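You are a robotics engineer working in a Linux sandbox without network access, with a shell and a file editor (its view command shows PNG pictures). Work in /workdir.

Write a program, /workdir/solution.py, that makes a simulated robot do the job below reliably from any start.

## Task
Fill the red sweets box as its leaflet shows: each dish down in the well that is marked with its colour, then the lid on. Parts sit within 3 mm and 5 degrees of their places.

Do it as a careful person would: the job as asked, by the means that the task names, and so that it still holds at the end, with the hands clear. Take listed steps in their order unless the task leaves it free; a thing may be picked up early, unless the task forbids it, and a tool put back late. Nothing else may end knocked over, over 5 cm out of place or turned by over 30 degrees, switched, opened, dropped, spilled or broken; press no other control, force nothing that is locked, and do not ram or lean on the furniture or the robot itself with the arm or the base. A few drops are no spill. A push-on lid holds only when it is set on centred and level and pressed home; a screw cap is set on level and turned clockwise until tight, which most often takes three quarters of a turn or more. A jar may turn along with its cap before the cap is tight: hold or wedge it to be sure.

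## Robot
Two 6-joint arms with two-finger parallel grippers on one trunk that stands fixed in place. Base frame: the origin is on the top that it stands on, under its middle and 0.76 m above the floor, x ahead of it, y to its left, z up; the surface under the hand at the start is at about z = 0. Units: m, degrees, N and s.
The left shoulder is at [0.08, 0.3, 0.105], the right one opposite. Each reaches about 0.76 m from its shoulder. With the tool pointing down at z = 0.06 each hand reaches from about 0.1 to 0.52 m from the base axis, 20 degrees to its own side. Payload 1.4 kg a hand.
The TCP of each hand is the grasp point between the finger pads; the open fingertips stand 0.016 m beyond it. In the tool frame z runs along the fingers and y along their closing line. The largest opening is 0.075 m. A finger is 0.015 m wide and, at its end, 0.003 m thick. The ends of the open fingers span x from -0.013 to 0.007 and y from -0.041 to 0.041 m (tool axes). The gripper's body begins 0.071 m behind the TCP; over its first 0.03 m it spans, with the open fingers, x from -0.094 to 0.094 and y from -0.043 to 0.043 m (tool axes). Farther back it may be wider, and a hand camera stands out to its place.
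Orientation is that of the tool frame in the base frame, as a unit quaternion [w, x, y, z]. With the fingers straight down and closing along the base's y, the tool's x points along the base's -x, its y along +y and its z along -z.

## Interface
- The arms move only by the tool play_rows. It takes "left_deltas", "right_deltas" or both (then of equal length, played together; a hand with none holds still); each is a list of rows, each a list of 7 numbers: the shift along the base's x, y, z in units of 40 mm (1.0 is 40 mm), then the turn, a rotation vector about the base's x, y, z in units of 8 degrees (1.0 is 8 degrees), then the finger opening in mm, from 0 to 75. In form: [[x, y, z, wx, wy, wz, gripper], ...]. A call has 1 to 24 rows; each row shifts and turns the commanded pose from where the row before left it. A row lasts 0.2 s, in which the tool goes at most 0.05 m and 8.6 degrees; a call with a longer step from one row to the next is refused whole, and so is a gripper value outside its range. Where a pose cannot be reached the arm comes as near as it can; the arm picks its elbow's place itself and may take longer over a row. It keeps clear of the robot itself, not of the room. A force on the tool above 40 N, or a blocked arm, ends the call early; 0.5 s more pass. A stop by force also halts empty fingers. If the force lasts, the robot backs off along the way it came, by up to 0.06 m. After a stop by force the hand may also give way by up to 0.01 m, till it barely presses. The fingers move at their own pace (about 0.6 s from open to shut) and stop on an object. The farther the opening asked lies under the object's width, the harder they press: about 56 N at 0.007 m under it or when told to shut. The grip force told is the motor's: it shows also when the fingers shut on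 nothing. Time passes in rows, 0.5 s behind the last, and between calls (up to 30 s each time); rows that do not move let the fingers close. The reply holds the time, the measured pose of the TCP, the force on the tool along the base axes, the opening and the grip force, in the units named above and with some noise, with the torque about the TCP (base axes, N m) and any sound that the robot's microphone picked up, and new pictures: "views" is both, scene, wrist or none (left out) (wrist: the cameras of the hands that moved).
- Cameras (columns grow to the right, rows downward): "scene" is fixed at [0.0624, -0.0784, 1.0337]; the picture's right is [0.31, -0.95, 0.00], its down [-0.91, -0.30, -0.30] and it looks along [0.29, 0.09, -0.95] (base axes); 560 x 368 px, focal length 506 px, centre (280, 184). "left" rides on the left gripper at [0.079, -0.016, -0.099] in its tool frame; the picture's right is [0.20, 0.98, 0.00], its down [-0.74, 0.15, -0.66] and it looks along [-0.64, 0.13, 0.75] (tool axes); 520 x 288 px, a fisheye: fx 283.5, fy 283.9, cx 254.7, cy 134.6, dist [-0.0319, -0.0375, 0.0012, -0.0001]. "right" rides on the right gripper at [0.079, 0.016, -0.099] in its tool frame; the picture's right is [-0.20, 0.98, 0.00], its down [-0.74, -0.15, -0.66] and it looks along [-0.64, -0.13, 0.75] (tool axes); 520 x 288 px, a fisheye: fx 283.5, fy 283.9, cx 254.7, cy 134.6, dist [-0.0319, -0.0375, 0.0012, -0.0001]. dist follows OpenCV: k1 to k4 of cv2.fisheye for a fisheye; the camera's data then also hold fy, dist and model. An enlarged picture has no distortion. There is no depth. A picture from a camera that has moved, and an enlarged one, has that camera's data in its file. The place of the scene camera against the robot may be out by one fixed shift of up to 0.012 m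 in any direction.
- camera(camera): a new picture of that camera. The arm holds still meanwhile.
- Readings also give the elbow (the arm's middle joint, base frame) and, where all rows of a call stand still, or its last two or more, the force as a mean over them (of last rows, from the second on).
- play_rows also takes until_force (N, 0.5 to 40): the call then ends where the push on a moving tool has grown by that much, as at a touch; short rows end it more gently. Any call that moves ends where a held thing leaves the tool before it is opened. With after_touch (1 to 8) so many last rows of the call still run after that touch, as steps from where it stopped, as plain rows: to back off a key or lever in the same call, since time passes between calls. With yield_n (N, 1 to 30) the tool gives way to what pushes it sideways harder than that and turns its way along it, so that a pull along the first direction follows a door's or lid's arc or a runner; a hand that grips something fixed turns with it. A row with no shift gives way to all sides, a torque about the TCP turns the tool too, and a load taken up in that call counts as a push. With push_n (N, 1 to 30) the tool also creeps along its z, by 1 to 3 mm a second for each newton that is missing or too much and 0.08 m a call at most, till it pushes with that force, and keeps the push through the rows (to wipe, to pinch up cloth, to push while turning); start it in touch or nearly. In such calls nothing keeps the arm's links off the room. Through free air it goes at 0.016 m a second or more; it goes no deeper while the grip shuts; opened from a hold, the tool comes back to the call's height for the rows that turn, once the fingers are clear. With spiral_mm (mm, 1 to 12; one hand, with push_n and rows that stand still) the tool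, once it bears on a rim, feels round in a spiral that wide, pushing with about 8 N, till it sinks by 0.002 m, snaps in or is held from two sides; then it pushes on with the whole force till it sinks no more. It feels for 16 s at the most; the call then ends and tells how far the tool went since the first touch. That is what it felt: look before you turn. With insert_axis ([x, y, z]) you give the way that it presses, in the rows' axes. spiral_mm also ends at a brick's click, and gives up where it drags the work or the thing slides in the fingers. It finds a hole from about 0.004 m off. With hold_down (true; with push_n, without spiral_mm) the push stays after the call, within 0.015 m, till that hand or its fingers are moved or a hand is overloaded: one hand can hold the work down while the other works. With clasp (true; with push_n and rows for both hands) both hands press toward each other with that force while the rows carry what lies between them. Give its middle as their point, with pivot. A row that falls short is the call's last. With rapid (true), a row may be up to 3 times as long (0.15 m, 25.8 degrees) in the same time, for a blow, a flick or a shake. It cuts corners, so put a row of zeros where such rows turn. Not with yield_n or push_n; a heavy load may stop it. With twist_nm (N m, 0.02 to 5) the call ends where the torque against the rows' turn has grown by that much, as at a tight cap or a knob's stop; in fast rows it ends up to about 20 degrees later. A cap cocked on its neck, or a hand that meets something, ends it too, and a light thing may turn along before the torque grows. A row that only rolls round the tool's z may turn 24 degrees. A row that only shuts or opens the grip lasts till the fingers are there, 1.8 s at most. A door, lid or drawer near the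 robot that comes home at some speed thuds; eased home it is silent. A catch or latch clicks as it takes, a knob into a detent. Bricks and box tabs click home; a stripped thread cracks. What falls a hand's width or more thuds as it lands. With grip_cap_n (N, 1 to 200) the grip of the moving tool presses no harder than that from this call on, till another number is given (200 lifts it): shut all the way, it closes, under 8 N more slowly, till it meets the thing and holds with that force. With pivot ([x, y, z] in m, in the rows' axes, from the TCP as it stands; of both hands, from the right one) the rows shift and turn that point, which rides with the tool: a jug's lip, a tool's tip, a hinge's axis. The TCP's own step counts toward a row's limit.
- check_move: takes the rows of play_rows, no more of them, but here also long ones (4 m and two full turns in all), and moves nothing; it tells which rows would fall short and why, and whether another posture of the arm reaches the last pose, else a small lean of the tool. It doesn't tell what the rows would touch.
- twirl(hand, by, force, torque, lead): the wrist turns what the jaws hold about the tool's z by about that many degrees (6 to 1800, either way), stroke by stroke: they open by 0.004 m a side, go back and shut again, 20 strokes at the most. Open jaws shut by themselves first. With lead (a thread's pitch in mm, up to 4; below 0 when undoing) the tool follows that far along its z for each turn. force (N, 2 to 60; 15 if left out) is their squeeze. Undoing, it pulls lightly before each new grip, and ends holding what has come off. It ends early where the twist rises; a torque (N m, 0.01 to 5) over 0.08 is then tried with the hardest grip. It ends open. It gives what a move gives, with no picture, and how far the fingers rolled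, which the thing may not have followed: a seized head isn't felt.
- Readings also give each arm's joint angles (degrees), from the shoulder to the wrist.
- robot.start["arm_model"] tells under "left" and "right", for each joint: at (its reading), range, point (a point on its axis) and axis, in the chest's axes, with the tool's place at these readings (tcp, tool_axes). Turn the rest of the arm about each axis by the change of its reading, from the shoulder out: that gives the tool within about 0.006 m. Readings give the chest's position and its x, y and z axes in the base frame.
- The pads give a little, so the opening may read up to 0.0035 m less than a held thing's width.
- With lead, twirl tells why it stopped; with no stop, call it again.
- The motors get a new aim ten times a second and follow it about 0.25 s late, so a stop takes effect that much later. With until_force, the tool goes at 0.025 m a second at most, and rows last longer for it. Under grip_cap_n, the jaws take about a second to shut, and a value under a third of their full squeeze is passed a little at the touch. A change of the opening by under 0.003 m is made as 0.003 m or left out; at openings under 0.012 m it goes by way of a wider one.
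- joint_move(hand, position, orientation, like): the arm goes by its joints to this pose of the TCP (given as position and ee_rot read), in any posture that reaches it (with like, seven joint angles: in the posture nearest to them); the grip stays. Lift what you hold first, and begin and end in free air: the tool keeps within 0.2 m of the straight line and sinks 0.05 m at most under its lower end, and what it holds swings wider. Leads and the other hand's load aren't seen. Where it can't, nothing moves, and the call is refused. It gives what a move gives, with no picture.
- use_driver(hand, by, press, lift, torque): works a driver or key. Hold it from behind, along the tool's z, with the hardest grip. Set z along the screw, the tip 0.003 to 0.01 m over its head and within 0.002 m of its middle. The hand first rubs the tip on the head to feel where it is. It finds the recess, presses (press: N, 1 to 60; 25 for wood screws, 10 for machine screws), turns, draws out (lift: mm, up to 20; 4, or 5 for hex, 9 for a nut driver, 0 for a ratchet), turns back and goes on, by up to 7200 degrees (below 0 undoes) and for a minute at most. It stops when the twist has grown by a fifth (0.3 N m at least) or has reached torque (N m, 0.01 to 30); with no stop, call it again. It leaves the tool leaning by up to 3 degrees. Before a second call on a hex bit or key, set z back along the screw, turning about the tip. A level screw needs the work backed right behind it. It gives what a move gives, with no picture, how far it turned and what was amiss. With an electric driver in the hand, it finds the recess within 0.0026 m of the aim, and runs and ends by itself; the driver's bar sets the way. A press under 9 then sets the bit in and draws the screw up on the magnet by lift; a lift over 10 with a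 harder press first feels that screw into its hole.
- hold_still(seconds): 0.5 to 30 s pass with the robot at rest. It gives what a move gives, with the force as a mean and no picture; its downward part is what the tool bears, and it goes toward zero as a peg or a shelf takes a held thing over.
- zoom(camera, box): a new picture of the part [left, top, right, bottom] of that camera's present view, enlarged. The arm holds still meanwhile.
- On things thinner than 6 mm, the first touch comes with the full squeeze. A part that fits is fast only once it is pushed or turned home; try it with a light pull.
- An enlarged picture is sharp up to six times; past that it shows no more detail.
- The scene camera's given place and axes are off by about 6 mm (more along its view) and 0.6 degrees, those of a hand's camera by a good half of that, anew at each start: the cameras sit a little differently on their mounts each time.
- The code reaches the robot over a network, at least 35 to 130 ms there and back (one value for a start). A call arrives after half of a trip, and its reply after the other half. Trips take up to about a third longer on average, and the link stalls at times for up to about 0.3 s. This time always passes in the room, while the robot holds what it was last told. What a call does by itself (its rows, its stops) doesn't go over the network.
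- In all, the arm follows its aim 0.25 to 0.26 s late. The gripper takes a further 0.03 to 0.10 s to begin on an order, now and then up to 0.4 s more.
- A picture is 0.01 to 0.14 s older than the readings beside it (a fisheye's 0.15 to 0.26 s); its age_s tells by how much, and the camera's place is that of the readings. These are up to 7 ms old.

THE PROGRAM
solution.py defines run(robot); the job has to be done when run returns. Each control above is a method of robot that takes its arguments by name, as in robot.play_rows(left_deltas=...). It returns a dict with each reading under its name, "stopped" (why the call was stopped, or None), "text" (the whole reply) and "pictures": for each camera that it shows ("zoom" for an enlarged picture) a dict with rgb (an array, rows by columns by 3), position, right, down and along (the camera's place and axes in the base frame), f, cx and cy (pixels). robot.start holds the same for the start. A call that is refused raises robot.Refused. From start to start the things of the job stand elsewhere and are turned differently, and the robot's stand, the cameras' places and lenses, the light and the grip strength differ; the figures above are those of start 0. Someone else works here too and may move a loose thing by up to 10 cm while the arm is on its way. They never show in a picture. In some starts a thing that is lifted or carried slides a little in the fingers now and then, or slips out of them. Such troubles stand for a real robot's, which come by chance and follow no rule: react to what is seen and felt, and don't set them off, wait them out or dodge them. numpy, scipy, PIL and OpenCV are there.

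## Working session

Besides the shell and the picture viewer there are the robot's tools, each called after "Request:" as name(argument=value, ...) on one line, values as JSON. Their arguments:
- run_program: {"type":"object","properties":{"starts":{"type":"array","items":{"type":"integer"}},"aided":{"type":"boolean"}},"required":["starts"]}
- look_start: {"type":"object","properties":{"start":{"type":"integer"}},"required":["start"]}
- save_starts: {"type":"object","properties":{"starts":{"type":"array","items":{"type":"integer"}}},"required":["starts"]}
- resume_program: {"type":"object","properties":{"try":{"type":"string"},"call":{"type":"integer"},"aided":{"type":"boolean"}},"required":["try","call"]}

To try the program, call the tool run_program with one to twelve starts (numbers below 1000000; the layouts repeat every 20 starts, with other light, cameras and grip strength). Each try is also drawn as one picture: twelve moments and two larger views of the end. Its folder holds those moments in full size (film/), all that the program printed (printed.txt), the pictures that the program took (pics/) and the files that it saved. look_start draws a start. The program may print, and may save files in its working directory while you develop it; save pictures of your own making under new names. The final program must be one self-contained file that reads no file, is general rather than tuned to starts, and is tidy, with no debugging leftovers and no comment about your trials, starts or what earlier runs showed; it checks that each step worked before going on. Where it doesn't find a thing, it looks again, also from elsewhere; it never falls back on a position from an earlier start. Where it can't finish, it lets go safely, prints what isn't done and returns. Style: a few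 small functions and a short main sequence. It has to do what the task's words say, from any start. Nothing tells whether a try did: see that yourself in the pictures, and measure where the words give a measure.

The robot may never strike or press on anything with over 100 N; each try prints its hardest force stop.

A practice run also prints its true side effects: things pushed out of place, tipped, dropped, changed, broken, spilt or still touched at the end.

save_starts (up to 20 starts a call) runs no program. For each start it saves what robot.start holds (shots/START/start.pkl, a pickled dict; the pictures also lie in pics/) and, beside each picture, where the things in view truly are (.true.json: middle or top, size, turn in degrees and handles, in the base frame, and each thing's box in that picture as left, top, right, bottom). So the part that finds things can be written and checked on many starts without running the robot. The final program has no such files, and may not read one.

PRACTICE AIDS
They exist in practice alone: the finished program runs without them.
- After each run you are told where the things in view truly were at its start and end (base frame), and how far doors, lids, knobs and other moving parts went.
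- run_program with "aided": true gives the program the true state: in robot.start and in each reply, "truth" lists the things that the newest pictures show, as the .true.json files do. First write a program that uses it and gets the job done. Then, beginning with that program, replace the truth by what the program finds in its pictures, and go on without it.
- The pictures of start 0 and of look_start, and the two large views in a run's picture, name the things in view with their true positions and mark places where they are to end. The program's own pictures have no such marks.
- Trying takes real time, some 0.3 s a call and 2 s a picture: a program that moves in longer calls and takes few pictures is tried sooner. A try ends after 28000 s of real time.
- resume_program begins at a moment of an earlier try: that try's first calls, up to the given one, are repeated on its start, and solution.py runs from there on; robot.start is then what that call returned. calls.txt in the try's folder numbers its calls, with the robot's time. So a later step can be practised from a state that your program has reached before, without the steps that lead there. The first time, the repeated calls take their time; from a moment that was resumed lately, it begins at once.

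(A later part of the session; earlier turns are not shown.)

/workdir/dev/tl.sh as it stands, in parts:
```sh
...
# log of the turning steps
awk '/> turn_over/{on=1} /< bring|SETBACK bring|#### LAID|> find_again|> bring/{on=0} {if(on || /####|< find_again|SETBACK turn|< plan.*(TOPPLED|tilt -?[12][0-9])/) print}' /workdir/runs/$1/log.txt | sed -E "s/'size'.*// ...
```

Request:
run_program(starts=[1,3,5,6,7,8], aided=true)

```text
start 1: the program ran to its end; ended at 634 s after 400 calls; force stops 0; side effects: none; picture: runs/028_start1/film.png
truly, at the start (base frame, m): sweets box base middle [0.355, 0.0, 0.011], turned -90.0 degrees; coconut dish middle [0.166, 0.056, 0.015], turned -75.0 degrees; melon seed dish middle [0.417, 0.199, 0.015], turned -68.0 degrees; winter melon dish middle [0.265, 0.325, 0.015], turned -90.0 degrees; kumquat dish middle [0.182, 0.201, 0.015], turned -45.0 degrees; tamarind dish middle [0.345, 0.34, 0.015], turned -91.0 degrees; ginger dish middle [0.466, 0.342, 0.015], turned -105.0 degrees; lotus seed dish middle [0.47, -0.165, 0.023], turned -80.0 degrees; sweets box lid middle [0.283, -0.276, 0.041], turned -101.0 degrees; sweets box leaflet middle [0.619, 0.02, 0.133], turned -90.0 degrees
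truly, at the end (base frame, m): sweets box base middle [0.355, 0.0, 0.011], turned -90.0 degrees; coconut dish middle [0.419, 0.0, 0.027], turned -89.0 degrees; melon seed dish middle [0.386, 0.056, 0.027], turned -30.0 degrees; winter melon dish middle [0.323, 0.056, 0.027], turned 30.0 degrees; kumquat dish middle [0.291, 0.0, 0.027], turned 90.0 degrees; tamarind dish middle [0.322, -0.055, 0.027], turned 150.0 degrees; ginger dish middle [0.387, -0.056, 0.027], turned -150.0 degrees; lotus seed dish middle [0.355, 0.0, 0.035], turned -90.0 degrees; sweets box lid middle [0.354, 0.0, 0.053], turned -90.0 degrees
tilted drop orange
orange: (forced drop)
orange: the fingers do not get round it
tilted drop pink
pink: (forced drop)
The box is filled and closed.
calls 400 cpu 134

start 3: the program ran to its end; ended at 658 s after 449 calls; force stops 0; side effects: none; picture: runs/028_start3/film.png
truly, at the start (base frame, m): sweets box base middle [0.307, 0.005, 0.011], turned -4.0 degrees; coconut dish middle [0.205, 0.2, 0.015], turned -92.0 degrees; melon seed dish middle [0.448, 0.199, 0.015], turned -84.0 degrees; winter melon dish middle [0.193, 0.319, 0.015], turned 157.0 degrees; kumquat dish middle [0.339, 0.2, 0.015], turned -85.0 degrees; tamarind dish middle [0.332, 0.33, 0.015], turned -67.0 degrees; ginger dish middle [0.433, 0.351, 0.015], turned -77.0 degrees; lotus seed dish middle [0.492, -0.165, 0.023], turned -84.0 degrees; sweets box lid middle [0.301, -0.318, 0.041], turned -95.0 degrees; sweets box leaflet middle [0.614, 0.115, 0.133], turned -89.0 degrees
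truly, at the end (base frame, m): sweets box base middle [0.307, 0.005, 0.011], turned -3.0 degrees; coconut dish middle [0.311, 0.069, 0.027], turned -3.0 degrees; melon seed dish middle [0.253, 0.04, 0.027], turned 57.0 degrees; winter melon dish middle [0.249, -0.023, 0.027], turned 116.0 degrees; kumquat dish middle [0.303, -0.059, 0.027], turned 177.0 degrees; tamarind dish middle [0.36, -0.031, 0.027], turned -123.0 degrees; ginger dish middle [0.364, 0.034, 0.027], turned -64.0 degrees; lotus seed dish middle [0.307, 0.005, 0.035], turned 56.0 degrees; sweets box lid middle [0.306, 0.004, 0.053], turned -63.0 degrees
tilted drop red
red: (forced drop)
yellow: it is not where it was
yellow: it slipped out of the fingers
tilted drop pink
pink: (forced drop)
The box is filled and closed.
calls 449 cpu 126

start 5: the program ran to its end; ended at 431 s after 221 calls; force stops 0; side effects: none; picture: runs/028_start5/film.png
truly, at the start (base frame, m): sweets box base middle [0.355, 0.0, 0.011], turned -90.0 degrees; coconut dish middle [0.139, 0.106, 0.015], turned -70.0 degrees; melon seed dish middle [0.466, 0.195, 0.015], turned -100.0 degrees; winter melon dish middle [0.203, 0.342, 0.015], turned 4.0 degrees; kumquat dish middle [0.348, 0.202, 0.015], turned -79.0 degrees; tamarind dish middle [0.349, 0.334, 0.015], turned -74.0 degrees; ginger dish middle [0.46, 0.34, 0.015], turned -102.0 degrees; lotus seed dish middle [0.47, -0.165, 0.023], turned -80.0 degrees; sweets box lid middle [0.293, -0.311, 0.041], turned -106.0 degrees; sweets box leaflet middle [0.62, 0.036, 0.133], turned -91.0 degrees; dining chair middle [0.55, 0.403, -0.342], turned 0.0 degrees
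truly, at the end (base frame, m): sweets box base middle [0.355, 0.0, 0.011], turned -90.0 degrees; coconut dish middle [0.25, 0.1, 0.028], turned -53.0 degrees; melon seed dish middle [0.387, 0.056, 0.027], turned -29.0 degrees; winter melon dish middle [0.203, 0.342, 0.015], turned 4.0 degrees; kumquat dish middle [0.348, 0.202, 0.015], turned -79.0 degrees; tamarind dish middle [0.349, 0.334, 0.015], turned -74.0 degrees; ginger dish middle [0.46, 0.34, 0.015], turned -102.0 degrees; lotus seed dish middle [0.47, -0.165, 0.023], turned -80.0 degrees; sweets box lid middle [0.293, -0.311, 0.041], turned -106.0 degrees
tilted drop white
white: (forced drop)
white: it or the box is not to be found
Not in place: white, orange, green, yellow, brown, pink, lid.
calls 221 cpu 83

start 6: the program ran to its end; ended at 556 s after 349 calls; force stops 0; side effects: none; picture: runs/028_start6/film.png
truly, at the start (base frame, m): sweets box base middle [0.355, 0.0, 0.011], turned -90.0 degrees; coconut dish middle [0.162, 0.013, 0.015], turned -178.0 degrees; melon seed dish middle [0.449, 0.202, 0.015], turned -81.0 degrees; winter melon dish middle [0.196, 0.268, 0.015], turned 123.0 degrees; kumquat dish middle [0.358, 0.195, 0.015], turned -82.0 degrees; tamarind dish middle [0.323, 0.324, 0.015], turned -85.0 degrees; ginger dish middle [0.495, 0.343, 0.015], turned -82.0 degrees; lotus seed dish middle [0.47, -0.165, 0.023], turned -80.0 degrees; sweets box lid middle [0.314, -0.296, 0.041], turned -85.0 degrees; sweets box leaflet middle [0.631, 0.025, 0.133], turned -88.0 degrees
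truly, at the end (base frame, m): sweets box base middle [0.355, 0.0, 0.011], turned -90.0 degrees; coconut dish middle [0.419, 0.0, 0.027], turned -91.0 degrees; melon seed dish middle [0.387, 0.056, 0.027], turned -30.0 degrees; winter melon dish middle [0.322, 0.055, 0.027], turned 30.0 degrees; kumquat dish middle [0.291, 0.0, 0.027], turned 90.0 degrees; tamarind dish middle [0.322, -0.055, 0.027], turned 150.0 degrees; ginger dish middle [0.386, -0.056, 0.027], turned -150.0 degrees; lotus seed dish middle [0.354, 0.0, 0.035], turned -150.0 degrees; sweets box lid middle [0.354, -0.001, 0.053], turned -30.0 degrees
tilted drop yellow
yellow: (forced drop)
tilted drop pink
pink: (forced drop)
The box is filled and closed.
calls 349 cpu 93

start 7: the program ran to its end; ended at 499 s after 383 calls; force stops 0; side effects: none; picture: runs/028_start7/film.png
truly, at the start (base frame, m): sweets box base middle [0.355, 0.0, 0.011], turned -90.0 degrees; coconut dish middle [0.213, 0.269, 0.015], turned -163.0 degrees; melon seed dish middle [0.441, 0.191, 0.015], turned -86.0 degrees; winter melon dish middle [0.173, 0.384, 0.015], turned -159.0 degrees; kumquat dish middle [0.364, 0.207, 0.015], turned -89.0 degrees; tamarind dish middle [0.339, 0.348, 0.015], turned -94.0 degrees; ginger dish middle [0.491, 0.352, 0.015], turned -105.0 degrees; lotus seed dish middle [0.471, -0.165, 0.023], turned -81.0 degrees; sweets box lid middle [0.302, -0.291, 0.041], turned -97.0 degrees; sweets box leaflet middle [0.626, 0.024, 0.133], turned -92.0 degrees
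truly, at the end (base frame, m): sweets box base middle [0.355, 0.0, 0.011], turned -90.0 degrees; coconut dish middle [0.419, -0.001, 0.027], turned -90.0 degrees; melon seed dish middle [0.387, 0.055, 0.027], turned -30.0 degrees; winter melon dish middle [0.322, 0.055, 0.027], turned 30.0 degrees; kumquat dish middle [0.291, 0.0, 0.027], turned 90.0 degrees; tamarind dish middle [0.322, -0.055, 0.027], turned 150.0 degrees; ginger dish middle [0.387, -0.056, 0.027], turned -150.0 degrees; lotus seed dish middle [0.354, 0.0, 0.035], turned -90.0 degrees; sweets box lid middle [0.354, -0.001, 0.053], turned -30.0 degrees
white: it is not where it was
tilted drop brown
brown: (forced drop)
tilted drop pink
pink: (forced drop)
The box is filled and closed.
calls 383 cpu 56

start 8: the program ran to its end; ended at 596 s after 394 calls; force stops 0; side effects: none; picture: runs/028_start8/film.png
truly, at the start (base frame, m): sweets box base middle [0.355, 0.0, 0.011], turned -90.0 degrees; coconut dish middle [0.163, -0.003, 0.015], turned -50.0 degrees; melon seed dish middle [0.445, 0.2, 0.015], turned -94.0 degrees; winter melon dish middle [0.195, 0.379, 0.015], turned 96.0 degrees; kumquat dish middle [0.261, 0.206, 0.015], turned -102.0 degrees; tamarind dish middle [0.302, 0.346, 0.015], turned -87.0 degrees; ginger dish middle [0.459, 0.338, 0.015], turned -98.0 degrees; lotus seed dish middle [0.466, -0.165, 0.023], turned -84.0 degrees; sweets box lid middle [0.274, -0.271, 0.041], turned -98.0 degrees; sweets box leaflet middle [0.624, 0.04, 0.133], turned -93.0 degrees
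truly, at the end (base frame, m): sweets box base middle [0.355, 0.0, 0.011], turned -90.0 degrees; coconut dish middle [0.419, 0.0, 0.027], turned -89.0 degrees; melon seed dish middle [0.387, 0.055, 0.027], turned -29.0 degrees; winter melon dish middle [0.323, 0.056, 0.027], turned 30.0 degrees; kumquat dish middle [0.291, 0.0, 0.027], turned 90.0 degrees; tamarind dish middle [0.322, -0.055, 0.027], turned 150.0 degrees; ginger dish middle [0.387, -0.056, 0.027], turned -150.0 degrees; lotus seed dish middle [0.355, 0.0, 0.035], turned 90.0 degrees; sweets box lid middle [0.354, -0.001, 0.053], turned -90.0 degrees
orange: it is not where it was
tilted drop yellow
yellow: (forced drop)
tilted drop pink
pink: (forced drop)
The box is filled and closed.
calls 394 cpu 112
```

```bash
cd /workdir && for s in 1 3 5 6 7 8; do echo "== $s"; grep -E "#### DROP|< find_again|snap |toppled\?|SETBACK turn|< plan.*(TOPPLED|tilt -?[12][0-9])" runs/028_start$s/log.txt | sed -E "s/'size'.*'tilt'/tilt/; s/^ *//; s/\{'name': '[a-z ]*', //; s/ +/ /g" | cut -c1-170; done | head -110
```

```text
== 1
[90 113s] #### DROP orange (312.7,201.5,73.3 TOPPLED 72 axis -0.94,-0.14)
[105 149s] toppled? 0.63 (262.4,140.8,26.0 TOPPLED 180 axis -0.00,0.00) [262.4 140.8 11. ] -0.78
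[105 149s] toppled? 0.45 (412.0,121.0,25.9 TOPPLED 90 axis 0.88,-0.47) [425.3 113.9 25.9] -0.59
[105 149s] toppled? 0.56 (293.2,87.7,1.0 yaw 64.0 tilt -0.0,-0.0) [293.2 87.7 16. ] 0.62
[105 149s] toppled? 0.56 (262.4,143.8,26.0 TOPPLED 180 axis -0.00,0.00) [262.4 143.8 11. ] -0.86
[105 149s] toppled? 0.51 (195.2,110.2,34.0 TOPPLED 180 axis 0.00,0.00) [195.2 110.2 19. ] -0.53
[105 149s] < find_again ('(262.4,143.8,26.0 TOPPLED 180 axis -0.00,0.00)', 'centre': [0.258, 0.137, 0.015], tilt: 180, 'foot_top_z': [0.0, 0.03]})
[107 149s] < plan left direct=False grasp yaw 90 lean 40 goal (217.5,163.0,29.9 TOPPLED 90 axis -0.50,-0.87)
[119 196s] toppled? 0.77 (265.4,141.8,26.0 TOPPLED 180 axis -0.00,0.00) [265.4 141.8 11. ] -0.78
[119 196s] toppled? 0.65 (264.2,141.0,30.0 TOPPLED 180 axis -0.00,0.00) [264.2 141. 15. ] -0.74
[119 196s] toppled? 0.57 (260.6,143.6,26.0 TOPPLED 180 axis -0.00,0.00) [260.6 143.6 11. ] -0.75
[119 196s] toppled? 0.54 (267.2,145.0,26.0 TOPPLED 180 axis -0.00,0.00) [267.2 145. 11. ] -0.79
[119 196s] toppled? 0.59 (260.4,145.5,26.0 TOPPLED 180 axis -0.00,0.00) [260.4 145.5 11. ] -0.76
[119 196s] < find_again ('(265.4,141.8,26.0 TOPPLED 180 axis -0.00,0.00)', 'centre': [0.258, 0.137, 0.015], tilt: 180, 'foot_top_z': [0.0, 0.03]})
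[121 196s] < plan left direct=False grasp yaw 90 lean 40 goal (217.5,163.0,29.9 TOPPLED 90 axis -0.50,-0.87)
[123 212s] snap 0.46 [-4. -7. -4.]
[132 232s] < plan left direct=False grasp yaw -90 lean -50 goal (309.5,203.2,12.6 yaw 90.0 tilt 21.7,-12.5)
[144 267s] toppled? 0.46 (217.5,114.0,1.0 yaw 144.0 tilt -0.0,-0.0) [217.5 114. 16. ] 0.85
[144 267s] toppled? 0.58 (236.5,167.2,25.9 TOPPLED 90 axis -0.47,-0.88) [229.5 154. 25.9] 0.58
[144 267s] toppled? 0.52 (228.4,165.7,25.9 TOPPLED 90 axis -0.53,-0.85) [220.5 153. 25.9] -0.59
[144 267s] toppled? 0.57 (232.1,166.5,25.9 TOPPLED 90 axis -0.44,-0.90) [225.5 153. 25.9] 0.48
[144 267s] toppled? 0.62 (229.5,168.2,25.9 TOPPLED 90 axis -0.47,-0.88) [222.5 155. 25.9] -0.59
[144 267s] < find_again ('(229.5,168.2,25.9 TOPPLED 90 axis -0.47,-0.88)', 'centre': [0.219, 0.147, 0.03], tilt: 90, 'foot_top_z': [-0.028, 0.088]})
[146 267s] < plan left direct=False grasp yaw -90 lean -50 goal (309.5,203.2,12.6 yaw 90.0 tilt 21.7,-12.5)
[148 285s] snap 0.61 [ 10.9 -10.5 4. ]
[149 289s] ! SETBACK turn_over the fingers do not get round it
[151 289s] < plan left direct=False grasp yaw -90 lean -60 goal (309.5,203.2,12.6 yaw 90.0 tilt 21.7,-12.5)
[163 324s] toppled? 0.48 (207.1,99.3,25.9 TOPPLED 90 axis -0.03,-1.00) [206.6 84.3 25.9] -0.48
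[163 324s] toppled? 0.65 (237.1,166.3,25.9 TOPPLED 90 axis -0.47,-0.88) [230.1 153.1 25.9] 0.57
[163 324s] toppled? 0.52 (337.7,172.3,33.9 TOPPLED 90 axis 0.99,-0.10) [352.6 170.7 33.9] -0.39
[163 324s] toppled? 0.71 (233.1,164.3,25.9 TOPPLED 90 axis -0.47,-0.88) [226.1 151.1 25.9] 0.48
[163 324s] toppled? 0.63 (230.9,168.3,25.9 TOPPLED 90 axis -0.47,-0.88) [223.8 155.1 25.9] -0.62
[163 324s] < find_again ('(230.9,168.3,25.9 TOPPLED 90 axis -0.47,-0.88)', 'centre': [0.219, 0.146, 0.03], tilt: 90, 'foot_top_z': [-0.028, 0.088]})
[165 324s] < plan left direct=False grasp yaw -90 lean -60 goal (309.5,203.2,12.6 yaw 90.0 tilt 21.7,-12.5)
[167 340s] snap 0.65 [ 11.3 -12.8 4. ]
[323 535s] #### DROP pink (352.1,299.1,48.9 TOPPLED 67 axis 0.35,-0.85)
[330 546s] < find_again ('(339.6,319.0,-1.3 yaw 7.5 tilt 1.5,1.3)', 'centre': [0.325, 0.332, 0.023], tilt: 0, 'foot_top_z': [0.0, 0.046]})
== 3
[53 97s] #### DROP red (209.1,-148.7,61.2 TOPPLED 67 axis -0.88,0.26)
[58 103s] < find_again ('(255.7,-171.2,0.9 yaw -107.2 tilt 0.5,-1.1)', 'centre': [0.26, -0.164, 0.015], tilt: 0, 'foot_top_z': [0.0, 0.03]})
[63 110s] < find_again ('(257.5,-168.7,1.7 yaw -107.4 tilt 0.2,-1.0)', 'centre': [0.26, -0.164, 0.015], tilt: 0, 'foot_top_z': [0.0, 0.03]})
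[225 268s] < find_again ('(443.4,251.7,0.3 yaw 15.0 tilt 0.1,-0.6)', 'centre': [0.446, 0.255, 0.015], tilt: 0, 'foot_top_z': [0.0, 0.03]})
[239 287s] < find_again ('(449.3,253.7,0.9 yaw 16.1 tilt -0.0,-0.9)', 'centre': [0.449, 0.256, 0.015], tilt: 0, 'foot_top_z': [0.0, 0.03]})
[312 376s] #### DROP pink (317.6,302.5,67.2 TOPPLED 82 axis 0.64,-0.75)
[327 410s] toppled? 0.42 (250.6,331.6,24.0 TOPPLED 90 axis 0.97,-0.24) [273. 326. 24.] 0.01
[327 410s] toppled? 0.53 (265.9,295.6,32.0 TOPPLED 90 axis -0.97,0.24) [243.6 301.2 32. ] -0.42
[327 410s] toppled? 0.63 (265.2,296.4,32.0 TOPPLED 90 axis -0.98,0.17) [242.5 300.3 32. ] 0.51
[327 410s] toppled? 0.77 (266.1,295.1,32.0 TOPPLED 90 axis -0.98,0.21) [243.6 299.9 32. ] -0.59
[327 410s] toppled? 0.43 (217.0,304.6,32.0 TOPPLED 90 axis 0.98,-0.21) [239.5 299.9 32. ] -0.34
[327 410s] < find_again ('(266.1,295.1,32.0 TOPPLED 90 axis -0.98,0.21)', 'centre': [0.236, 0.303, 0.028], tilt: 90, 'foot_top_z': [-0.014, 0.07]})
[336 441s] < plan left direct=False grasp yaw 60 lean 70 goal (187.0,150.0,28.0 TOPPLED 90 axis 1.00,0.00)
[348 472s] toppled? 0.28 (375.9,299.3,24.0 TOPPLED 90 axis 0.93,-0.37) [397.3 290.6 24. ] -0.65
[348 472s] toppled? 0.69 (260.5,289.5,32.0 TOPPLED 90 axis -0.96,0.28) [238.4 295.8 32. ] 0.05
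[348 472s] toppled? 0.69 (258.8,299.1,28.0 TOPPLED 90 axis -0.98,0.21) [236.3 303.9 28. ] 0.38
[348 472s] toppled? 0.72 (259.9,290.5,32.0 TOPPLED 90 axis -0.97,0.24) [237.6 296.1 32. ] -0.21
[348 472s] toppled? 0.31 (373.0,361.7,24.0 TOPPLED 90 axis -0.37,-0.93) [364.4 340.4 24. ] 0.01
[348 472s] < find_again ('(258.8,299.1,28.0 TOPPLED 90 axis -0.98,0.21)', 'centre': [0.236, 0.303, 0.028], tilt: 90, 'foot_top_z': [-0.014, 0.07]})
[355 472s] < plan left direct=False grasp yaw 60 lean 70 goal (187.0,150.0,28.0 TOPPLED 90 axis 1.00,0.00)
[357 499s] snap 0.74 [-3.8 -2.2 4. ]
[366 520s] < plan left direct=False grasp yaw -120 lean -70 goal (341.6,245.1,11.8 yaw 150.0 tilt 21.7,-12.5)
[375 543s] toppled? 0.50 (189.8,152.6,28.0 TOPPLED 90 axis 1.00,-0.00) [212.8 152.6 28. ] -0.32
[375 543s] toppled? 0.70 (183.4,150.4,32.0 TOPPLED 90 axis 1.00,-0.07) [206.3 148.8 32. ] -0.58
[375 543s] toppled? 0.65 (188.8,157.1,32.0 TOPPLED 90 axis 1.00,-0.00) [211.8 157.1 32. ] 0.28
[375 543s] toppled? 0.70 (186.8,148.7,32.0 TOPPLED 90 axis 1.00,0.03) [209.8 149.5 32. ] -0.48
[375 543s] < find_again ('(183.4,150.4,32.0 TOPPLED 90 axis 1.00,-0.07)', 'centre': [0.214, 0.157, 0.028], tilt: 90, 'foot_top_z': [-0.014, 0.07]})
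[377 543s] < plan left direct=False grasp yaw 120 lean -70 goal (341.6,245.1,11.8 yaw -90.0 tilt -21.7,-12.5)
[379 564s] snap 0.63 [1.9 1.4 4. ]
== 5
[64 102s] #### DROP white (244.0,150.7,77.4 TOPPLED 75 axis -0.94,-0.24)
[79 140s] toppled? 0.41 (321.6,134.9,25.9 TOPPLED 90 axis 0.59,-0.81) [330.4 122.8 25.9] 0.06
[79 140s] toppled? 0.58 (262.5,111.8,33.9 TOPPLED 90 axis -0.79,-0.62) [250.7 102.6 33.9] 0.18
[79 140s] toppled? 0.38 (330.9,160.4,34.0 TOPPLED 180 axis 0.00,0.00) [330.9 160.4 19. ] -0.58
[79 140s] toppled? 0.50 (247.7,134.3,25.9 TOPPLED 90 axis -0.77,-0.64) [236.2 124.7 25.9] -0.04
[79 140s] toppled? 0.52 (184.0,53.1,29.9 TOPPLED 90 axis 0.10,-0.99) [185.5 38.2 29.9] -0.48
== 6
[149 203s] #### DROP yellow (314.2,202.2,63.3 TOPPLED 72 axis -0.64,0.70)
[154 210s] < find_again ('(322.9,191.8,-0.7 yaw 113.8 tilt -1.0,1.0)', 'centre': [0.324, 0.193, 0.015], tilt: 0, 'foot_top_z': [0.0, 0.03]})
[248 342s] #### DROP pink (314.9,299.4,63.4 TOPPLED 77 axis 0.18,-0.96)
[263 375s] toppled? 0.53 (292.1,346.7,28.0 TOPPLED 90 axis -0.74,0.67) [275. 362.1 28. ] -0.34
[263 375s] toppled? 0.79 (288.2,344.7,32.0 TOPPLED 90 axis -0.74,0.67) [271.1 360.1 32. ] -0.68
[263 375s] toppled? 0.57 (247.9,374.8,32.0 TOPPLED 90 axis 0.77,-0.64) [265.5 360. 32. ] 0.07
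[263 375s] toppled? 0.58 (286.9,345.0,32.0 TOPPLED 90 axis -0.79,0.62) [268.8 359.1 32. ] -0.74
[263 375s] toppled? 0.35 (393.2,290.9,24.0 TOPPLED 90 axis 0.98,-0.21) [415.7 286.1 24. ] -0.74
[263 375s] < find_again ('(288.2,344.7,32.0 TOPPLED 90 axis -0.74,0.67)', 'centre': [0.26, 0.36, 0.028], tilt: 90, 'foot_top_z': [-0.014, 0.07]})
[267 403s] < plan left direct=False grasp yaw -60 lean 60 goal (236.6,145.1,11.8 yaw -90.0 tilt -21.7,-12.5)
[279 434s] toppled? 0.59 (280.0,343.0,24.0 TOPPLED 90 axis -0.69,0.72) [264. 359.6 24. ] 0.22
[279 434s] toppled? 0.85 (277.0,340.4,28.0 TOPPLED 90 axis -0.69,0.72) [261. 357. 28.] -0.37
[279 434s] toppled? 0.76 (282.7,336.5,24.0 TOPPLED 90 axis -0.72,0.69) [266.1 352.5 24. ] 0.66
[279 434s] toppled? 0.89 (279.1,341.2,28.0 TOPPLED 90 axis -0.74,0.67) [262. 356.6 28. ] -0.62
[279 434s] toppled? 0.58 (278.5,340.6,24.0 TOPPLED 90 axis -0.72,0.69) [262. 356.6 24. ] 0.63
[279 434s] < find_again ('(279.1,341.2,28.0 TOPPLED 90 axis -0.74,0.67)', 'centre': [0.26, 0.36, 0.028], tilt: 90, 'foot_top_z': [-0.014, 0.07]})
[281 434s] < plan left direct=False grasp yaw 60 lean 60 goal (236.6,145.1,11.8 yaw 150.0 tilt 21.7,-12.5)
[283 459s] snap 0.63 [ 9.5 -3.6 0. ]
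== 7
[236 295s] #### DROP brown (312.0,300.4,63.5 TOPPLED 68 axis -0.53,0.77)
[242 305s] < find_again ('(344.8,254.9,-2.3 yaw 30.9 tilt 0.3,-0.7)', 'centre': [0.346, 0.253, 0.015], tilt: 0, 'foot_top_z': [0.0, 0.03]})
[309 389s] #### DROP pink (348.3,301.5,56.4 TOPPLED 70 axis 0.02,-0.94)
[321 413s] < find_again ('(354.1,329.9,9.1 yaw 17.8 tilt 1.7,-0.3)', 'centre': [0.356, 0.323, 0.023], tilt: 0, 'foot_top_z': [0.0, 0.046]})
== 8
[199 265s] #### DROP yellow (381.8,201.0,63.0 TOPPLED 67 axis -0.91,-0.12)
[204 271s] < find_again ('(421.6,201.5,-0.1 yaw 71.0 tilt -0.5,-1.1)', 'centre': [0.422, 0.199, 0.015], tilt: 0, 'foot_top_z': [0.0, 0.03]})
[296 394s] #### DROP pink (244.8,198.5,73.3 TOPPLED 64 axis -0.51,-0.74)
[311 426s] toppled? 0.71 (208.8,179.2,32.0 TOPPLED 90 axis -0.67,-0.74) [193.4 162.1 32. ] 0.61
[311 426s] toppled? 0.63 (205.2,179.0,32.0 TOPPLED 90 axis -0.64,-0.77) [190.4 161.4 32. ] 0.34
[311 426s] toppled? 0.67 (207.6,184.0,28.0 TOPPLED 90 axis -0.64,-0.77) [192.8 166.4 28. ] 0.65
[311 426s] toppled? 0.62 (210.6,178.0,32.0 TOPPLED 90 axis -0.72,-0.69) [194.1 162. 32. ] -0.04
[311 426s] toppled? 0.46 (206.1,181.8,32.0 TOPPLED 90 axis -0.64,-0.77) [191.3 164.2 32. ] 0.36
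[311 426s] < find_again ('(207.6,184.0,28.0 TOPPLED 90 axis -0.64,-0.77)', 'centre': [0.19, 0.164, 0.028], tilt: 90, 'foot_top_z': [0.0, 0.056]})
[315 457s] < plan left direct=False grasp yaw -120 lean -60 goal (306.6,195.1,11.8 yaw 150.0 tilt 21.7,-12.5)
```

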